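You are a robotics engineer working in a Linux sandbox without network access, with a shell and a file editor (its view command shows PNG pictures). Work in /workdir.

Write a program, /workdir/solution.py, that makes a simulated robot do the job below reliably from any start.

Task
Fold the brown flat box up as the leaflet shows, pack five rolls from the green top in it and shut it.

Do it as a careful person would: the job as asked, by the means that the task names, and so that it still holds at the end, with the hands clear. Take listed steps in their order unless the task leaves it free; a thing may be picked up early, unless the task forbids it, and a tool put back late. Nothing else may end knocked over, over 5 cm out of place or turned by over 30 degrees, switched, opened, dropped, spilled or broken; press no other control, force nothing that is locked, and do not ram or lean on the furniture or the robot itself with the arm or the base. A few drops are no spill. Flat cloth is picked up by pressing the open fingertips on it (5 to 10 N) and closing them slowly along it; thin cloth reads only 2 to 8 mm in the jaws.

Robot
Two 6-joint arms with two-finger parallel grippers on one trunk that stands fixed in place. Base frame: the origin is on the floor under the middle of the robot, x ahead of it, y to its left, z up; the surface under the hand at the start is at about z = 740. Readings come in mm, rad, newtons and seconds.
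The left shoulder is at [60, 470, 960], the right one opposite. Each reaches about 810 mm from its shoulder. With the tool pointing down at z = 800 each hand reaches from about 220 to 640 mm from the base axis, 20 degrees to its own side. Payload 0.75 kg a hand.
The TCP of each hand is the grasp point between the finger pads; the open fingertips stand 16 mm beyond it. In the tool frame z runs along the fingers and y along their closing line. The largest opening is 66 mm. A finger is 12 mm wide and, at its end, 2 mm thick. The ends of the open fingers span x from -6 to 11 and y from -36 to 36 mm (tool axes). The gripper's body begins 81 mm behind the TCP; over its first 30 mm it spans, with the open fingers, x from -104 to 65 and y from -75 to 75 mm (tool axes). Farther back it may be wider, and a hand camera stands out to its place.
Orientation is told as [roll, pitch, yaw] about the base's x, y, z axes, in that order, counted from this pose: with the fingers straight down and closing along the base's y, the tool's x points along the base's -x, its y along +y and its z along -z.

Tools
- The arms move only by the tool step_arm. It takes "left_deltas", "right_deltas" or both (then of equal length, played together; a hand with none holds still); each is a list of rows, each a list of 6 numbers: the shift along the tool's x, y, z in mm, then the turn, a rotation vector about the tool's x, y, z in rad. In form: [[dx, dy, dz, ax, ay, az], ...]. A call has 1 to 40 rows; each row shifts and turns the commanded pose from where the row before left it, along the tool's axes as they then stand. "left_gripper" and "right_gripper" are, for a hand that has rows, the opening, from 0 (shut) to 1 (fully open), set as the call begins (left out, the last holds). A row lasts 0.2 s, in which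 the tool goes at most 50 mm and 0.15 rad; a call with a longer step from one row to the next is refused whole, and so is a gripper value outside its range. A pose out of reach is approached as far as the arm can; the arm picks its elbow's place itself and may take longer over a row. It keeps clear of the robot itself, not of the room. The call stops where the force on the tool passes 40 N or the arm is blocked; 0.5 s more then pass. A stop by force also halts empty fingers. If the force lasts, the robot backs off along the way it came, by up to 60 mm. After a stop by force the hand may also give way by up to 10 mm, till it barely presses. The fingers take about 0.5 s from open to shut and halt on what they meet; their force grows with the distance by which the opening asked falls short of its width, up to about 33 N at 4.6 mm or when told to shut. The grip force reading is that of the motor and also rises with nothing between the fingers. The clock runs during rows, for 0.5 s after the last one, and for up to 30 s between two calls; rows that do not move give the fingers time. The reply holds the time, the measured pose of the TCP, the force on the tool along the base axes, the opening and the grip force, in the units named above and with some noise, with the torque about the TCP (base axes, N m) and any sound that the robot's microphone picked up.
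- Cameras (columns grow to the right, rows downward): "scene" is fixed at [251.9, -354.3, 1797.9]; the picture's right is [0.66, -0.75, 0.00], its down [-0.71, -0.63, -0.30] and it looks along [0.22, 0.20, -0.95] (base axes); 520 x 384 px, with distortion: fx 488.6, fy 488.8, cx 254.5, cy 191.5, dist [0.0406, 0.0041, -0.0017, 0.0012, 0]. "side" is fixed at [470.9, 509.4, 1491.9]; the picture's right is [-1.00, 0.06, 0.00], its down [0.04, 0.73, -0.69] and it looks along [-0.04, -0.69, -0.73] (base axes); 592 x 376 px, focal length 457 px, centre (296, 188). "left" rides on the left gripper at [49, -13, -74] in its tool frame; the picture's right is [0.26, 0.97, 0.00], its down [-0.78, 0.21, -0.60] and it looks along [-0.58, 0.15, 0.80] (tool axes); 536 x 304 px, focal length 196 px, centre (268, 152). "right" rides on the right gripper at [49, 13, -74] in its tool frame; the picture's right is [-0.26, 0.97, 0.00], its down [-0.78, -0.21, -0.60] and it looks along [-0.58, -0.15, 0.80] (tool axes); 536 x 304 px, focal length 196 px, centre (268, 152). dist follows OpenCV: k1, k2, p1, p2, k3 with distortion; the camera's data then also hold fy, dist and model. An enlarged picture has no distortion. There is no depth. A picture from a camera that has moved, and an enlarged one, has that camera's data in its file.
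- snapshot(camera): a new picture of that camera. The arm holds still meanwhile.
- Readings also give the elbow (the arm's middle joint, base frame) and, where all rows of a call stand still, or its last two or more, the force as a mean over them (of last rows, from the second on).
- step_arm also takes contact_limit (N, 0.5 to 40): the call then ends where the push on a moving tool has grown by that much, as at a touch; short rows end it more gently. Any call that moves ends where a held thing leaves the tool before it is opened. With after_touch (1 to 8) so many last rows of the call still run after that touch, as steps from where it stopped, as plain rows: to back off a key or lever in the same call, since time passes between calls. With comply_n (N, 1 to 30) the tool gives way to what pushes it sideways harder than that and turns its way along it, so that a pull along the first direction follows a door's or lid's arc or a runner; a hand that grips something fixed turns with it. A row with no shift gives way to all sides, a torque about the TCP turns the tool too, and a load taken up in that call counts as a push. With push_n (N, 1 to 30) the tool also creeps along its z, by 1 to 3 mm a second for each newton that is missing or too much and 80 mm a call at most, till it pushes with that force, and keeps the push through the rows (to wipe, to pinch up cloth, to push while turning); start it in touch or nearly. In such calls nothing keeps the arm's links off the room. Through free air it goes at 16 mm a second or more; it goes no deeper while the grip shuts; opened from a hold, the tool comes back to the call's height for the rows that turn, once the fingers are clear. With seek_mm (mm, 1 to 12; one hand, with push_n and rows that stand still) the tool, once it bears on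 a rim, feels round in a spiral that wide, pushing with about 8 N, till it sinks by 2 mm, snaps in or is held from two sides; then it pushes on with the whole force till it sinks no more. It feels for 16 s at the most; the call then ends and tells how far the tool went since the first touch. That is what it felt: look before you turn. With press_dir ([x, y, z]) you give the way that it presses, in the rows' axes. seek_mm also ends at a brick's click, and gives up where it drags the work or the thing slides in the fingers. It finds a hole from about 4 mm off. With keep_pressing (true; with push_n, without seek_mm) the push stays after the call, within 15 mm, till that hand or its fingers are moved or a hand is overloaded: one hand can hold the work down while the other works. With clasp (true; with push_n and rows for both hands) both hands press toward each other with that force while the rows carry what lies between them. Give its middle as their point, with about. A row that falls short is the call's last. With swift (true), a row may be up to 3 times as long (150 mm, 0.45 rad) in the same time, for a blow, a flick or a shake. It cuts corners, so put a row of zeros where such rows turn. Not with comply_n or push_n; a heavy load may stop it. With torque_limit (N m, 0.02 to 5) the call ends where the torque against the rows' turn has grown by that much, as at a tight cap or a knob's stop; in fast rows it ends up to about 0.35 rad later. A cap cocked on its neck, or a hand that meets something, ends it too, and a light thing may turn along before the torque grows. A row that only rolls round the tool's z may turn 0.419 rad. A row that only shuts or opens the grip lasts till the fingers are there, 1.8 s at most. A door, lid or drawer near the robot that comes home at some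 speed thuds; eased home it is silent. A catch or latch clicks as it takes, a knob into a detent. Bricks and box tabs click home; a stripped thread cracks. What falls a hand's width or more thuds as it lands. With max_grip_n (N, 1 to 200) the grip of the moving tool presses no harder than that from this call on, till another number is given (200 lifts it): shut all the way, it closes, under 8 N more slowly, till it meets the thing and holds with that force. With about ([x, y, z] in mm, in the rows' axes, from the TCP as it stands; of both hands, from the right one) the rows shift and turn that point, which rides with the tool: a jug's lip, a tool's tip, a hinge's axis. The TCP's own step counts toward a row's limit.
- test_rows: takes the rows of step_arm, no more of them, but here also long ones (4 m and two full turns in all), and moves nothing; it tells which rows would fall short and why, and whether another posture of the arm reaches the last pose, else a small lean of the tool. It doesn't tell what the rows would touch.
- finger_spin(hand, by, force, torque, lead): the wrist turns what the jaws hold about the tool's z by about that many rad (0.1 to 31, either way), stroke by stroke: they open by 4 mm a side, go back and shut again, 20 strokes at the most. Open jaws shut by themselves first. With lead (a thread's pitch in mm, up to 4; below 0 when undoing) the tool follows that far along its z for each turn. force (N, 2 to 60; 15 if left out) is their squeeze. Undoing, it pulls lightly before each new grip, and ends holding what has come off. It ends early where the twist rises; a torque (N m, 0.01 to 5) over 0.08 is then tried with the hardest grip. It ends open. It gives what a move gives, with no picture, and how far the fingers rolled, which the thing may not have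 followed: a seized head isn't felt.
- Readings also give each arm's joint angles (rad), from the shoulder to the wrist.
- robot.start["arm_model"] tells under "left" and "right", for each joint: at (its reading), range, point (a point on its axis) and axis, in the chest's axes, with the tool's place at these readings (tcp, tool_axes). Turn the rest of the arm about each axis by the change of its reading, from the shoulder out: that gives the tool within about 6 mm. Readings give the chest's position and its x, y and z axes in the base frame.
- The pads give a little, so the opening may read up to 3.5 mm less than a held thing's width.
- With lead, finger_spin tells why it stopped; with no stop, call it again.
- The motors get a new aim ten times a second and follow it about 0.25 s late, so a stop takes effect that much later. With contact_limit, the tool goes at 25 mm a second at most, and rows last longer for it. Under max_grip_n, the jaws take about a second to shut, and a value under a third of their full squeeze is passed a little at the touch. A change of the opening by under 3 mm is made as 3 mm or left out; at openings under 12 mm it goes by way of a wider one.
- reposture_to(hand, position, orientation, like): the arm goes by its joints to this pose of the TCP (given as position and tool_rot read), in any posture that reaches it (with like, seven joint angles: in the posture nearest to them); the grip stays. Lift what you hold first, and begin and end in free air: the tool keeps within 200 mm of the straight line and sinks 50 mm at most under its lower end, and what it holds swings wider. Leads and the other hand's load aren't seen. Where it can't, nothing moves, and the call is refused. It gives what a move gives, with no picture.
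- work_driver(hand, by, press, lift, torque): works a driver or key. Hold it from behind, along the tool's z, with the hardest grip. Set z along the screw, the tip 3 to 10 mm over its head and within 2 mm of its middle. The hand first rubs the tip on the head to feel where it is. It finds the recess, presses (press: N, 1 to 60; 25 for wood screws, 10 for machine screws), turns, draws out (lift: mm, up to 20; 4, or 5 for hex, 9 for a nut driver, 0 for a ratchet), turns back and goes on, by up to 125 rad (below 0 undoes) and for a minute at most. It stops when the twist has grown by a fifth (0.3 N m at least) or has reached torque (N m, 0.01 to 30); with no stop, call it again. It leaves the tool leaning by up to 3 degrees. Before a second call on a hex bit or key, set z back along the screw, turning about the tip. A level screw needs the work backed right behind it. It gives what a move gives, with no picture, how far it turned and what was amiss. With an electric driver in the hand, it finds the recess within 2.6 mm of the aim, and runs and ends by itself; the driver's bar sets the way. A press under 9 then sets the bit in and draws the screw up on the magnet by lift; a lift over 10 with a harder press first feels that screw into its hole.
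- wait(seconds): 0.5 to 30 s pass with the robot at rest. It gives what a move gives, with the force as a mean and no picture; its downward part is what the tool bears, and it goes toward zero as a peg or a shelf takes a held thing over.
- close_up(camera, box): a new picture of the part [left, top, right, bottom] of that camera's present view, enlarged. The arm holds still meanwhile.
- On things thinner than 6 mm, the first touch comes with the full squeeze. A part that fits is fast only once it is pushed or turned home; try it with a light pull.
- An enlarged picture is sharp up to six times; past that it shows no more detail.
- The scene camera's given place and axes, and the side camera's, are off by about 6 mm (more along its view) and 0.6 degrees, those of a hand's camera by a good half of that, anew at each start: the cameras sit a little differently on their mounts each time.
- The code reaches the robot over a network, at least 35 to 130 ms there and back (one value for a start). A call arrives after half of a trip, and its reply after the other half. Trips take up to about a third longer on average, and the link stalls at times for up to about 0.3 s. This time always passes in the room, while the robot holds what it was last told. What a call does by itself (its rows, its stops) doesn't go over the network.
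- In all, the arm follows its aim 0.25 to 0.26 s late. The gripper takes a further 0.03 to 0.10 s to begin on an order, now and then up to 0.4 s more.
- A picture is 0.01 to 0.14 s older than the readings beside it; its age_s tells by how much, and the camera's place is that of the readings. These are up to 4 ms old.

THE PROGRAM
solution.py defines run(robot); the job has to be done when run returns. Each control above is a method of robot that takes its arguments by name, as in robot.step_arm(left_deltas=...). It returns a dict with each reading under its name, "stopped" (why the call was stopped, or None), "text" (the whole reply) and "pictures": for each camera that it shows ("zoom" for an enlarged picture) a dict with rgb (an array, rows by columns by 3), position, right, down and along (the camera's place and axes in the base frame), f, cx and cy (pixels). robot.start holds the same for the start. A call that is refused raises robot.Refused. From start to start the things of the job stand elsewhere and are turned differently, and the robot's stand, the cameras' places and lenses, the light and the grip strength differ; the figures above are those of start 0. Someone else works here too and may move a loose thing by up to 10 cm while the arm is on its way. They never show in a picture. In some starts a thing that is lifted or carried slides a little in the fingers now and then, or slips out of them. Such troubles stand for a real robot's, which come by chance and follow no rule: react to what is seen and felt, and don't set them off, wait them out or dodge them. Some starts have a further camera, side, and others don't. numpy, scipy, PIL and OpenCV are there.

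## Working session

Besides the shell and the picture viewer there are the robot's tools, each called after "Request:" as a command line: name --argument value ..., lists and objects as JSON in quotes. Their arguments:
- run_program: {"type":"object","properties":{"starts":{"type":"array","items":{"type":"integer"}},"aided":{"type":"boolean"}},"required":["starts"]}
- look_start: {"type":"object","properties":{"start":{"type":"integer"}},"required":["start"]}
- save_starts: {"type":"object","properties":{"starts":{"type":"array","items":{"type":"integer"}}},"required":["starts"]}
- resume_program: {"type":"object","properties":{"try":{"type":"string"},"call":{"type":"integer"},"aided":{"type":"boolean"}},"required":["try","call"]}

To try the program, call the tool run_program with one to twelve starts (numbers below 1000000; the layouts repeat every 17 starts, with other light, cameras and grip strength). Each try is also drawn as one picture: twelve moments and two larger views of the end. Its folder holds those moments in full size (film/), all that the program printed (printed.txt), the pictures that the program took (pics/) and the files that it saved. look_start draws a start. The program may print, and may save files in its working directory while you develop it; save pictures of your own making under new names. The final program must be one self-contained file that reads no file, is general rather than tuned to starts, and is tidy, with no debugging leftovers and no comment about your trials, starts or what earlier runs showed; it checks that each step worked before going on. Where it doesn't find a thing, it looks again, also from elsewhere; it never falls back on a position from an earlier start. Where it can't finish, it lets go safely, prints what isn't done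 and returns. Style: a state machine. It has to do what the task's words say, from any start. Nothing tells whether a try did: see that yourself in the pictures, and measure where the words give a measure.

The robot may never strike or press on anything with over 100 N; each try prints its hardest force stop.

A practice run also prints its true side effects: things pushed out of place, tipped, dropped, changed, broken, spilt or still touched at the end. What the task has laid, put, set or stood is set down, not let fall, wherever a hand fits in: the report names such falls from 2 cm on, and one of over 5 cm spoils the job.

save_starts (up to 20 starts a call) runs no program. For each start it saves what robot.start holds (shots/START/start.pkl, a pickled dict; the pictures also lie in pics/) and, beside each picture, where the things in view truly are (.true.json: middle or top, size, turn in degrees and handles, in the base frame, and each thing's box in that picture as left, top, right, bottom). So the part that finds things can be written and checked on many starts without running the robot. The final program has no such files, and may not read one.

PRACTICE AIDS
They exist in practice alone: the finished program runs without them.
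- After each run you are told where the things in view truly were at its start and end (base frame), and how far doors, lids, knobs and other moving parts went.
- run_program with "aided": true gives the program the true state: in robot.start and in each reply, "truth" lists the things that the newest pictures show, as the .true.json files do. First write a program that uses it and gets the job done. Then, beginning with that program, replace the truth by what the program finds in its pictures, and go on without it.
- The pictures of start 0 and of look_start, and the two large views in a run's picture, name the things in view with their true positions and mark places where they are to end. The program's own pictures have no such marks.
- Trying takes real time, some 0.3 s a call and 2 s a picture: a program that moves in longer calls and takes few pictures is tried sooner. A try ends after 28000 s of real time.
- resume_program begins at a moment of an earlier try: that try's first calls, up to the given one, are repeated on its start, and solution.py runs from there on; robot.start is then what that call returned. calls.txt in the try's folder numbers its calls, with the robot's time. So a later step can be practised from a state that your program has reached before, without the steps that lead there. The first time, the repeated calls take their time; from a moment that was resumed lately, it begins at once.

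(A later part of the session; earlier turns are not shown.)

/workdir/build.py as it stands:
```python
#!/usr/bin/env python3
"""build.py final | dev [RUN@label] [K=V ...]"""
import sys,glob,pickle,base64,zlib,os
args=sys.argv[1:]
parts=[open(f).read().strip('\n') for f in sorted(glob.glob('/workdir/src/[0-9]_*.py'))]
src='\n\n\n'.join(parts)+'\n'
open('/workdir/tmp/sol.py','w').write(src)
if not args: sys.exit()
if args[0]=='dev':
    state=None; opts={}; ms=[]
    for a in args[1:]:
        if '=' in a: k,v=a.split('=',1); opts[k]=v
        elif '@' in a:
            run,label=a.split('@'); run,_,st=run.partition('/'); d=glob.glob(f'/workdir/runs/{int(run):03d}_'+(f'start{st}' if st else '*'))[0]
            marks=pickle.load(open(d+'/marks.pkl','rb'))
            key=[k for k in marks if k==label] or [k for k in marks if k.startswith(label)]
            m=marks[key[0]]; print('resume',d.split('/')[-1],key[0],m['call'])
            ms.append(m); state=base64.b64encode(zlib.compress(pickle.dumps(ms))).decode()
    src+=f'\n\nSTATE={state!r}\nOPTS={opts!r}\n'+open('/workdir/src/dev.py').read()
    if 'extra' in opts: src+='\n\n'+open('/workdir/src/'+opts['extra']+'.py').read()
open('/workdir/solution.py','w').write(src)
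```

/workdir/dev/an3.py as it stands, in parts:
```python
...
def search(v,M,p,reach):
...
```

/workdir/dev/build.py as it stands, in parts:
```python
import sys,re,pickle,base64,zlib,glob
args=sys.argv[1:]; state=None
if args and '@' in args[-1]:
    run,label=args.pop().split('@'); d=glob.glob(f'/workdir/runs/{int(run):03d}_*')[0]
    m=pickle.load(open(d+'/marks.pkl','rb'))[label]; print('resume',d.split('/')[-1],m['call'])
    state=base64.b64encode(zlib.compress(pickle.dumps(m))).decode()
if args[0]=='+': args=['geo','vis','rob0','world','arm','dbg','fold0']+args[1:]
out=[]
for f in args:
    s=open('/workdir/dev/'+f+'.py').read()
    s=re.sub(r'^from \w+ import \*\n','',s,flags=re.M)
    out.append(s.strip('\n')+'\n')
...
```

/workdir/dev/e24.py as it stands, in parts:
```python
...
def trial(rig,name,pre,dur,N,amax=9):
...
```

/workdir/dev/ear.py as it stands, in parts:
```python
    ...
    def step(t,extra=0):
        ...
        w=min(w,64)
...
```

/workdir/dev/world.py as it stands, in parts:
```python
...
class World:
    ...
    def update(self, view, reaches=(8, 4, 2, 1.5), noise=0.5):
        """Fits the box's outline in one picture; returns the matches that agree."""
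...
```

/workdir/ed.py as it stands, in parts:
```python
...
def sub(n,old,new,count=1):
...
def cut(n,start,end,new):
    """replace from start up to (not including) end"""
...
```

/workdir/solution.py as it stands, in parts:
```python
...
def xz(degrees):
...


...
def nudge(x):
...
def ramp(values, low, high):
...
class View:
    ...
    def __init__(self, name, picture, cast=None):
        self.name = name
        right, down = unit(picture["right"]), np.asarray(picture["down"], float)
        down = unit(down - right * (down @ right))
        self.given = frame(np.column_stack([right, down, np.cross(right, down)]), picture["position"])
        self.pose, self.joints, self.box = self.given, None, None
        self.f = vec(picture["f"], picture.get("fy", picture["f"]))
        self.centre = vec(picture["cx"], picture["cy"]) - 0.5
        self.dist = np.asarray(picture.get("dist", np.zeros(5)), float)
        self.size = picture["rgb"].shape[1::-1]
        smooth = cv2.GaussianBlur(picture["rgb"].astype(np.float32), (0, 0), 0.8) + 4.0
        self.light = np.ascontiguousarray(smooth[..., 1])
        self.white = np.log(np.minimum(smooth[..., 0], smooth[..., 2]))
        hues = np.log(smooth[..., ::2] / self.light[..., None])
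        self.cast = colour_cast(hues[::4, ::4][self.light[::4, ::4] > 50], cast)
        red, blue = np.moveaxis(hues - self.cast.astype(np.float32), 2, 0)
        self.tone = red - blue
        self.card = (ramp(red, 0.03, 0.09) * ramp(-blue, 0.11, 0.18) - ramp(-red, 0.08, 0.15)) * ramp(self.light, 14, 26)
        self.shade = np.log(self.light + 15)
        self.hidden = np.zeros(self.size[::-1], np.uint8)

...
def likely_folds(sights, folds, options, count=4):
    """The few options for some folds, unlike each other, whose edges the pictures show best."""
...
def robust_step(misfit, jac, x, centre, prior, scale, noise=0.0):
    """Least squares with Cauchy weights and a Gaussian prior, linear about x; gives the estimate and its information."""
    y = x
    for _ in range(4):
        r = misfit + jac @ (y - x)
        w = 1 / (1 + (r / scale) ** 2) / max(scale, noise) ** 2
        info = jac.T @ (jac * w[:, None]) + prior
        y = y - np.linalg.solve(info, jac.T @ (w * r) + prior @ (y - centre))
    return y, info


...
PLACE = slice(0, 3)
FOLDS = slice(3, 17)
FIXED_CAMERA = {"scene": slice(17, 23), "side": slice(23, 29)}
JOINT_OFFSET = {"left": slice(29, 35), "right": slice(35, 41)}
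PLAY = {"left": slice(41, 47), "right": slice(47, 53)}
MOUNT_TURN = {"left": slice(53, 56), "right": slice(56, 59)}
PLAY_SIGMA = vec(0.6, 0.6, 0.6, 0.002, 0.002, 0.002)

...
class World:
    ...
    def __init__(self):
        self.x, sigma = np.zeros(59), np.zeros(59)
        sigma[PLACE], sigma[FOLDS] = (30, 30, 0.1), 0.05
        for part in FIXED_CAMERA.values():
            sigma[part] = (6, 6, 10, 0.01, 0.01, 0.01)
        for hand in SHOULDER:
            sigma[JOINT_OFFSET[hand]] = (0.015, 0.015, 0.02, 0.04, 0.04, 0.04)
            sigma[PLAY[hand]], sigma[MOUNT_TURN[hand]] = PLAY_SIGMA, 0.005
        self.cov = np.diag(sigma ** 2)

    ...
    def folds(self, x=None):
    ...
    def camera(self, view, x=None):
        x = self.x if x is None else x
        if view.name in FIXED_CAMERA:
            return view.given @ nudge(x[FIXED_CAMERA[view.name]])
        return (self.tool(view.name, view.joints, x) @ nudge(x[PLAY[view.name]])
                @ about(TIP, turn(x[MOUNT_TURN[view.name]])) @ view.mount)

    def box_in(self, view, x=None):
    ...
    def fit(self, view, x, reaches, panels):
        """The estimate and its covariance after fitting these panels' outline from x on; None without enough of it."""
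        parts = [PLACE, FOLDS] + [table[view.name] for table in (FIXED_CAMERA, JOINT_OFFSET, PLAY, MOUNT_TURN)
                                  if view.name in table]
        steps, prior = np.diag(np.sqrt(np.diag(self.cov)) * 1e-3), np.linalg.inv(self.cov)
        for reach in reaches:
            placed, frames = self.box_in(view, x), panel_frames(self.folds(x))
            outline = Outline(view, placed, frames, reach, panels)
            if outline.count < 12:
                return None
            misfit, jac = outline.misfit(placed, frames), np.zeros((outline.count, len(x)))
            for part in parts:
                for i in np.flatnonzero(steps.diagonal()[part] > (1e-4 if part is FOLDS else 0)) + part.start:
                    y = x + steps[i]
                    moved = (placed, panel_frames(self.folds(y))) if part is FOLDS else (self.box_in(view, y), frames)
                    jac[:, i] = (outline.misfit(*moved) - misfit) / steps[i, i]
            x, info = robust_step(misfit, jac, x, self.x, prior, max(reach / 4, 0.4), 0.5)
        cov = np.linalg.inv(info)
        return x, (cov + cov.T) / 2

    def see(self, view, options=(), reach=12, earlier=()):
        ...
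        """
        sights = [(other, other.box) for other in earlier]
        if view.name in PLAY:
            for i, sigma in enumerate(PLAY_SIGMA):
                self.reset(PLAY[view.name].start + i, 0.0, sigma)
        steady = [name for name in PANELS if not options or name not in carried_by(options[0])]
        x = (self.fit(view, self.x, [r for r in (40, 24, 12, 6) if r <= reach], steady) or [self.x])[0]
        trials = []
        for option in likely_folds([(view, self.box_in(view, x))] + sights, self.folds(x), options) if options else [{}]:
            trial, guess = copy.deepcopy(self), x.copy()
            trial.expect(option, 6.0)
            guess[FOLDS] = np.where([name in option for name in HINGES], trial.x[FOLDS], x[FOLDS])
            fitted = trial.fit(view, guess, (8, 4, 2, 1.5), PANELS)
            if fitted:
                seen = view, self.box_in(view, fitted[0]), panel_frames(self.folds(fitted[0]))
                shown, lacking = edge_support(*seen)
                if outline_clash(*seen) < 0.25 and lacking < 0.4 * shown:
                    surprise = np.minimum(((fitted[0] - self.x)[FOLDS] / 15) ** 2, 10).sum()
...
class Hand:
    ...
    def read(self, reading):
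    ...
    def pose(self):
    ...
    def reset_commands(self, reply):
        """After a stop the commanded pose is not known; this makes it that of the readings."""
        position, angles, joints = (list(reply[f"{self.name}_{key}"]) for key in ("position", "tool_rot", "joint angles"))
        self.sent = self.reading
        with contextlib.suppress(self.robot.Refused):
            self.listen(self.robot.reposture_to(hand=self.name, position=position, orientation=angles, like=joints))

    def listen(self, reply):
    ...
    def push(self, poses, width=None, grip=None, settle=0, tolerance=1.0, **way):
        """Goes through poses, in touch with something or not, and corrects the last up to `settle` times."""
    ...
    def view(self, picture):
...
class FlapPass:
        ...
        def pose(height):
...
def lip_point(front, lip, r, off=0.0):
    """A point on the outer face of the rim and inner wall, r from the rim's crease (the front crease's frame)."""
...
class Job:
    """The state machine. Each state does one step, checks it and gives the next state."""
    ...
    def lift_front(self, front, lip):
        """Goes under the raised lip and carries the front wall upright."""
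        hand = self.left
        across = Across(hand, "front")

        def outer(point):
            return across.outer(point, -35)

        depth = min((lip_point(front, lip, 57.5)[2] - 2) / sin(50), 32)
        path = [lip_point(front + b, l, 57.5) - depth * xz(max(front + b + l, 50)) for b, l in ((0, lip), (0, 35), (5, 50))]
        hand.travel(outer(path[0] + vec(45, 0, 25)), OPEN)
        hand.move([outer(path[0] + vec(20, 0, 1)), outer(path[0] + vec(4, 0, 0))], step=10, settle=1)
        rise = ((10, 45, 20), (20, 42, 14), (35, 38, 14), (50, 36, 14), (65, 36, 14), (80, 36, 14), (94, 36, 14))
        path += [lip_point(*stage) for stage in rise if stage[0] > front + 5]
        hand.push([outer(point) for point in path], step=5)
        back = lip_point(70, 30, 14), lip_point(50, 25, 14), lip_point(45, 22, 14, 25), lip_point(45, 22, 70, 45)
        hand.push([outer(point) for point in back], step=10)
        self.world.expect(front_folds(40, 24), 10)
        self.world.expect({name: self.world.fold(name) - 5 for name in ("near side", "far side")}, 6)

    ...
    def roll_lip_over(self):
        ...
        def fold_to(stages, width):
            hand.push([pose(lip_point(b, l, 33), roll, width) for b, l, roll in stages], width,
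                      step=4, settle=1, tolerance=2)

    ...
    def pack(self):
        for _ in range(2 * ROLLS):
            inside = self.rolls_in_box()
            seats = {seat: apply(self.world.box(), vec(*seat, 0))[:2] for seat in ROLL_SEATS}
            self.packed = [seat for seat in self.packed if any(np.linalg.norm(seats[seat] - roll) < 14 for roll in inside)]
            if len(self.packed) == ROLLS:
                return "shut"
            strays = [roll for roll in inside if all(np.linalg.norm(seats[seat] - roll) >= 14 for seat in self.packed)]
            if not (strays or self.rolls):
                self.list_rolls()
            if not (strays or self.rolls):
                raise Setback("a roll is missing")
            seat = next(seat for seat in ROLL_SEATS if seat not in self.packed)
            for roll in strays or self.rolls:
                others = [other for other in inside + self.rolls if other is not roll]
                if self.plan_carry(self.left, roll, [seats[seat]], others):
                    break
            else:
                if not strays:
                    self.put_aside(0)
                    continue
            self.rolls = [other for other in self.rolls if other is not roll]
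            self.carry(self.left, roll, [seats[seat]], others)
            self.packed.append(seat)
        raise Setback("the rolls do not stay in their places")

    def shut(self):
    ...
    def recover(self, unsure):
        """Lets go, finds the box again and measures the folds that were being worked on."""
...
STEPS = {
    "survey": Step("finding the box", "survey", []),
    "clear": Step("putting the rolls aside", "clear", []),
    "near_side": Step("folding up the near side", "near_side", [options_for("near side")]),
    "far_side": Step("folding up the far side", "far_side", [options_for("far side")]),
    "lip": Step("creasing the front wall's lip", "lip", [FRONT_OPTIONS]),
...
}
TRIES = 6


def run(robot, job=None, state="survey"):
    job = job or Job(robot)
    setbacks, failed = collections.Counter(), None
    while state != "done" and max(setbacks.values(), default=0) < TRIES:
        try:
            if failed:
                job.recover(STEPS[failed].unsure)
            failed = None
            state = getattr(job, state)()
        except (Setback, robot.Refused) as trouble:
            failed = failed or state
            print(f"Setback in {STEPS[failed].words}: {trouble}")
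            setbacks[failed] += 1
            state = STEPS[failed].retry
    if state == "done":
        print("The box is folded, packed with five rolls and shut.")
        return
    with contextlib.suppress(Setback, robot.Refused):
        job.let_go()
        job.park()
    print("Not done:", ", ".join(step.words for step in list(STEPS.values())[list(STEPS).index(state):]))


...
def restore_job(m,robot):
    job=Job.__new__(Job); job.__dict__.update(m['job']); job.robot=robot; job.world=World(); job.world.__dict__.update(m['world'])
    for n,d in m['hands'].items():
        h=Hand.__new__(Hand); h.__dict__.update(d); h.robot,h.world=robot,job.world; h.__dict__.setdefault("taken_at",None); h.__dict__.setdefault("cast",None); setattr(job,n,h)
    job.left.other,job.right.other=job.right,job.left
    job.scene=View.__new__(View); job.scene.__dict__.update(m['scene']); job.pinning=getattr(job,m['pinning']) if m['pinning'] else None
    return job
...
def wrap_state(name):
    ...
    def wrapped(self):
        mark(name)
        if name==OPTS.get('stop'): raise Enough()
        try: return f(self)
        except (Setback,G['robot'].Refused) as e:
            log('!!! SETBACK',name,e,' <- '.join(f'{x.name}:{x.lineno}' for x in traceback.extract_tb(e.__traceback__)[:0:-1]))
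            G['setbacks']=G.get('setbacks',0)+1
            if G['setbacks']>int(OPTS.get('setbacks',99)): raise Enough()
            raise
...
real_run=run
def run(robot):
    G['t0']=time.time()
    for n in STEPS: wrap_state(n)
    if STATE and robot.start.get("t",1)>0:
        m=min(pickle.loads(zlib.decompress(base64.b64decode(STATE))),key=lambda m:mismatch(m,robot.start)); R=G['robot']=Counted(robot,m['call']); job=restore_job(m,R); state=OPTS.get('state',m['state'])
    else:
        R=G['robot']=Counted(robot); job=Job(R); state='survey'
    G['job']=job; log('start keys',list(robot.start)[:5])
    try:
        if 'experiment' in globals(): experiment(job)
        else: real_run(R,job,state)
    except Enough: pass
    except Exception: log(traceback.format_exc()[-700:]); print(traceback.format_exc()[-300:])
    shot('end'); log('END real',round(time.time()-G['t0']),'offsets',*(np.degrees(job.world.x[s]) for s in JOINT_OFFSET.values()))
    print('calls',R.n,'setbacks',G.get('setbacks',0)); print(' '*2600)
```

```bash
cd /workdir; python3 - <<'E'
from ed import *
sub(2,'''        self.card = (ramp(red, 0.03, 0.09) * ramp(-blue, 0.11, 0.18) - ramp(-red, 0.08, 0.15)) * ramp(self.light, 14, 26)
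''','''        brown, green = ramp(red, 0.03, 0.09) * ramp(-blue, 0.11, 0.18), ramp(-red, 0.08, 0.15)
        self.card = (brown - green) * ramp(self.light, 14, 26)
''')
sub(2,'"""Least squares with Cauchy weights and a Gaussian prior, linear about x; gives the estimate and its information."""',
 '"""Least squares, linear about x, with Cauchy weights and a prior; gives the estimate and its information."""')
sub(3,'''        for option in likely_folds([(view, self.box_in(view, x))] + sights, self.folds(x), options) if options else [{}]:
''','''        likely = likely_folds([(view, self.box_in(view, x))] + sights, self.folds(x), options) if options else [{}]
        for option in likely:
''')
sub(3,'''FIXED_CAMERA = {"scene": slice(17, 23), "side": slice(23, 29)}
JOINT_OFFSET = {"left": slice(29, 35), "right": slice(35, 41)}
PLAY = {"left": slice(41, 47), "right": slice(47, 53)}
MOUNT_TURN = {"left": slice(53, 56), "right": slice(56, 59)}
''','''SCENE_CAMERA = slice(17, 23)
JOINT_OFFSET = {"left": slice(23, 29), "right": slice(29, 35)}
PLAY = {"left": slice(35, 41), "right": slice(41, 47)}
MOUNT_TURN = {"left": slice(47, 50), "right": slice(50, 53)}
''')
sub(3,'''        self.x, sigma = np.zeros(59), np.zeros(59)
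        sigma[PLACE], sigma[FOLDS] = (30, 30, 0.1), 0.05
        for part in FIXED_CAMERA.values():
            sigma[part] = (6, 6, 10, 0.01, 0.01, 0.01)
''','''        self.x, sigma = np.zeros(53), np.zeros(53)
        sigma[PLACE], sigma[FOLDS], sigma[SCENE_CAMERA] = (30, 30, 0.1), 0.05, (6, 6, 10, 0.01, 0.01, 0.01)
''')
sub(3,'''        if view.name in FIXED_CAMERA:
            return view.given @ nudge(x[FIXED_CAMERA[view.name]])
''','''        if view.name == "scene":
            return view.given @ nudge(x[SCENE_CAMERA])
''')
sub(3,'''        parts = [PLACE, FOLDS] + [table[view.name] for table in (FIXED_CAMERA, JOINT_OFFSET, PLAY, MOUNT_TURN)
                                  if view.name in table]
''','''        name = view.name
        camera = [SCENE_CAMERA] if name == "scene" else [JOINT_OFFSET[name], PLAY[name], MOUNT_TURN[name]]
''')
sub(3,"            for part in parts:\n","            for part in [PLACE, FOLDS] + camera:\n")
sub(4,'''        position, angles, joints = (list(reply[f"{self.name}_{key}"]) for key in ("position", "tool_rot", "joint angles"))
        self.sent = self.reading
        with contextlib.suppress(self.robot.Refused):
            self.listen(self.robot.reposture_to(hand=self.name, position=position, orientation=angles, like=joints))
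''','''        place, angles, joints = (list(reply[f"{self.name}_{key}"]) for key in ("position", "tool_rot", "joint angles"))
        self.sent = self.reading
        with contextlib.suppress(self.robot.Refused):
            self.listen(self.robot.reposture_to(hand=self.name, position=place, orientation=angles, like=joints))
''')
sub(6,'''        path = [lip_point(front + b, l, 57.5) - depth * xz(max(front + b + l, 50)) for b, l in ((0, lip), (0, 35), (5, 50))]
''','''        path = [lip_point(wall, edge, 57.5) - depth * xz(max(wall + edge, 50))
                for wall, edge in ((front, lip), (front, 35), (front + 5, 50))]
''')
sub(6,'''            self.packed = [seat for seat in self.packed if any(np.linalg.norm(seats[seat] - roll) < 14 for roll in inside)]
''','''            self.packed = [seat for seat in self.packed
                           if any(np.linalg.norm(seats[seat] - roll) < 14 for roll in inside)]
''')
sub(6,'''            hand.push([pose(lip_point(b, l, 33), roll, width) for b, l, roll in stages], width,
''','''            hand.push([pose(lip_point(wall, edge, 33), roll, width) for wall, edge, roll in stages], width,
''')
cut(6,'def run(robot, job=None, state="survey"):',None,'''def work_through(job, state):
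    """Goes from state to state until the job is done or a step has failed too often; gives the last state."""
    setbacks, failed = collections.Counter(), None
    while state != "done" and max(setbacks.values(), default=0) < TRIES:
        try:
            if failed:
                job.recover(STEPS[failed].unsure)
            failed = None
            state = getattr(job, state)()
        except (*TROUBLES, job.robot.Refused) as trouble:
            failed = failed or state
            print(f"Setback in {STEPS[failed].words}: {trouble}")
            setbacks[failed] += 1
            state = STEPS[failed].retry
    return state


def run(robot):
    job = Job(robot)
    state = work_through(job, "survey")
    if state == "done":
        print("The box is folded, packed with five rolls and shut.")
        return
    for retreat in (job.let_go, job.park):
        with contextlib.suppress(*TROUBLES, robot.Refused):
            retreat()
    print("Not done:", ", ".join(step.words for step in list(STEPS.values())[list(STEPS).index(state):]))
''')
sub(6,"TRIES = 6\n","TRIES = 6\nTROUBLES = Setback, ArithmeticError, ValueError, cv2.error\n")
sub('dev',"        else: real_run(R,job,state)","        else: print('last state',work_through(job,state))")
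sub('dev',"job.world.__dict__.update(m['world'])\n","job.world.__dict__.update(m['world'])\n    if len(job.world.x)==59: k=np.r_[0:23,29:59]; job.world.x=job.world.x[k]; job.world.cov=job.world.cov[np.ix_(k,k)]\n")
sub('dev',"except (Setback,G['robot'].Refused) as e:","except (*TROUBLES,G['robot'].Refused) as e:")
E
./build.py final; awk 'length>120{print FILENAME": "FNR": "length}' solution.py; python3 -m pyflakes solution.py 2>&1 | head; python3 -c "import solution"; wc solution.py; cp -r src src_139
```

```text
python3.13: No module named pyflakes
 2112 12140 99702 solution.py
```

```bash
cd /workdir; python3 - <<'E'
import ast,re,collections
s=open('solution.py').read(); t=ast.parse(s)
names=collections.Counter(re.findall(r'[A-Za-z_]\w*',s))
for n in ast.walk(t):
    if isinstance(n,(ast.FunctionDef,ast.ClassDef)) and names[n.name]<2: print('unused def',n.name)
for n in t.body:
    if isinstance(n,ast.Assign):
        for x in ast.walk(n):
            if isinstance(x,ast.Name) and isinstance(x.ctx,ast.Store) and names[x.id]<2: print('unused const',x.id)
    if isinstance(n,ast.Import):
        for a in n.names:
            if names[a.asname or a.name]<2: print('unused import',a.name)
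for f in ast.walk(t):
    if isinstance(f,ast.FunctionDef):
        st={x.id for x in ast.walk(f) if isinstance(x,ast.Name) and isinstance(x.ctx,ast.Store)}|{a.arg for a in f.args.args}
        ld={x.id for x in ast.walk(f) if isinstance(x,ast.Name) and isinstance(x.ctx,ast.Load)}
        u=st-ld-{'_','self'}
        if u: print('unused local',f.name,u)
attrs=collections.defaultdict(set)
for x in ast.walk(t):
    if isinstance(x,ast.Attribute): attrs[x.attr].add(type(x.ctx).__name__)
print([a for a,c in attrs.items() if c=={'Store'}])
print([l for l in s.splitlines() if re.search(r'truth|open\(|pickle|start \d|trial[s ]',l)])
E
```

```text
unused def run
[]
['        trials = []', '                    trials.append((support - surprise, fitted))', '        if not trials:', '        _, fitted = max(trials, key=lambda trial: trial[0])']
```

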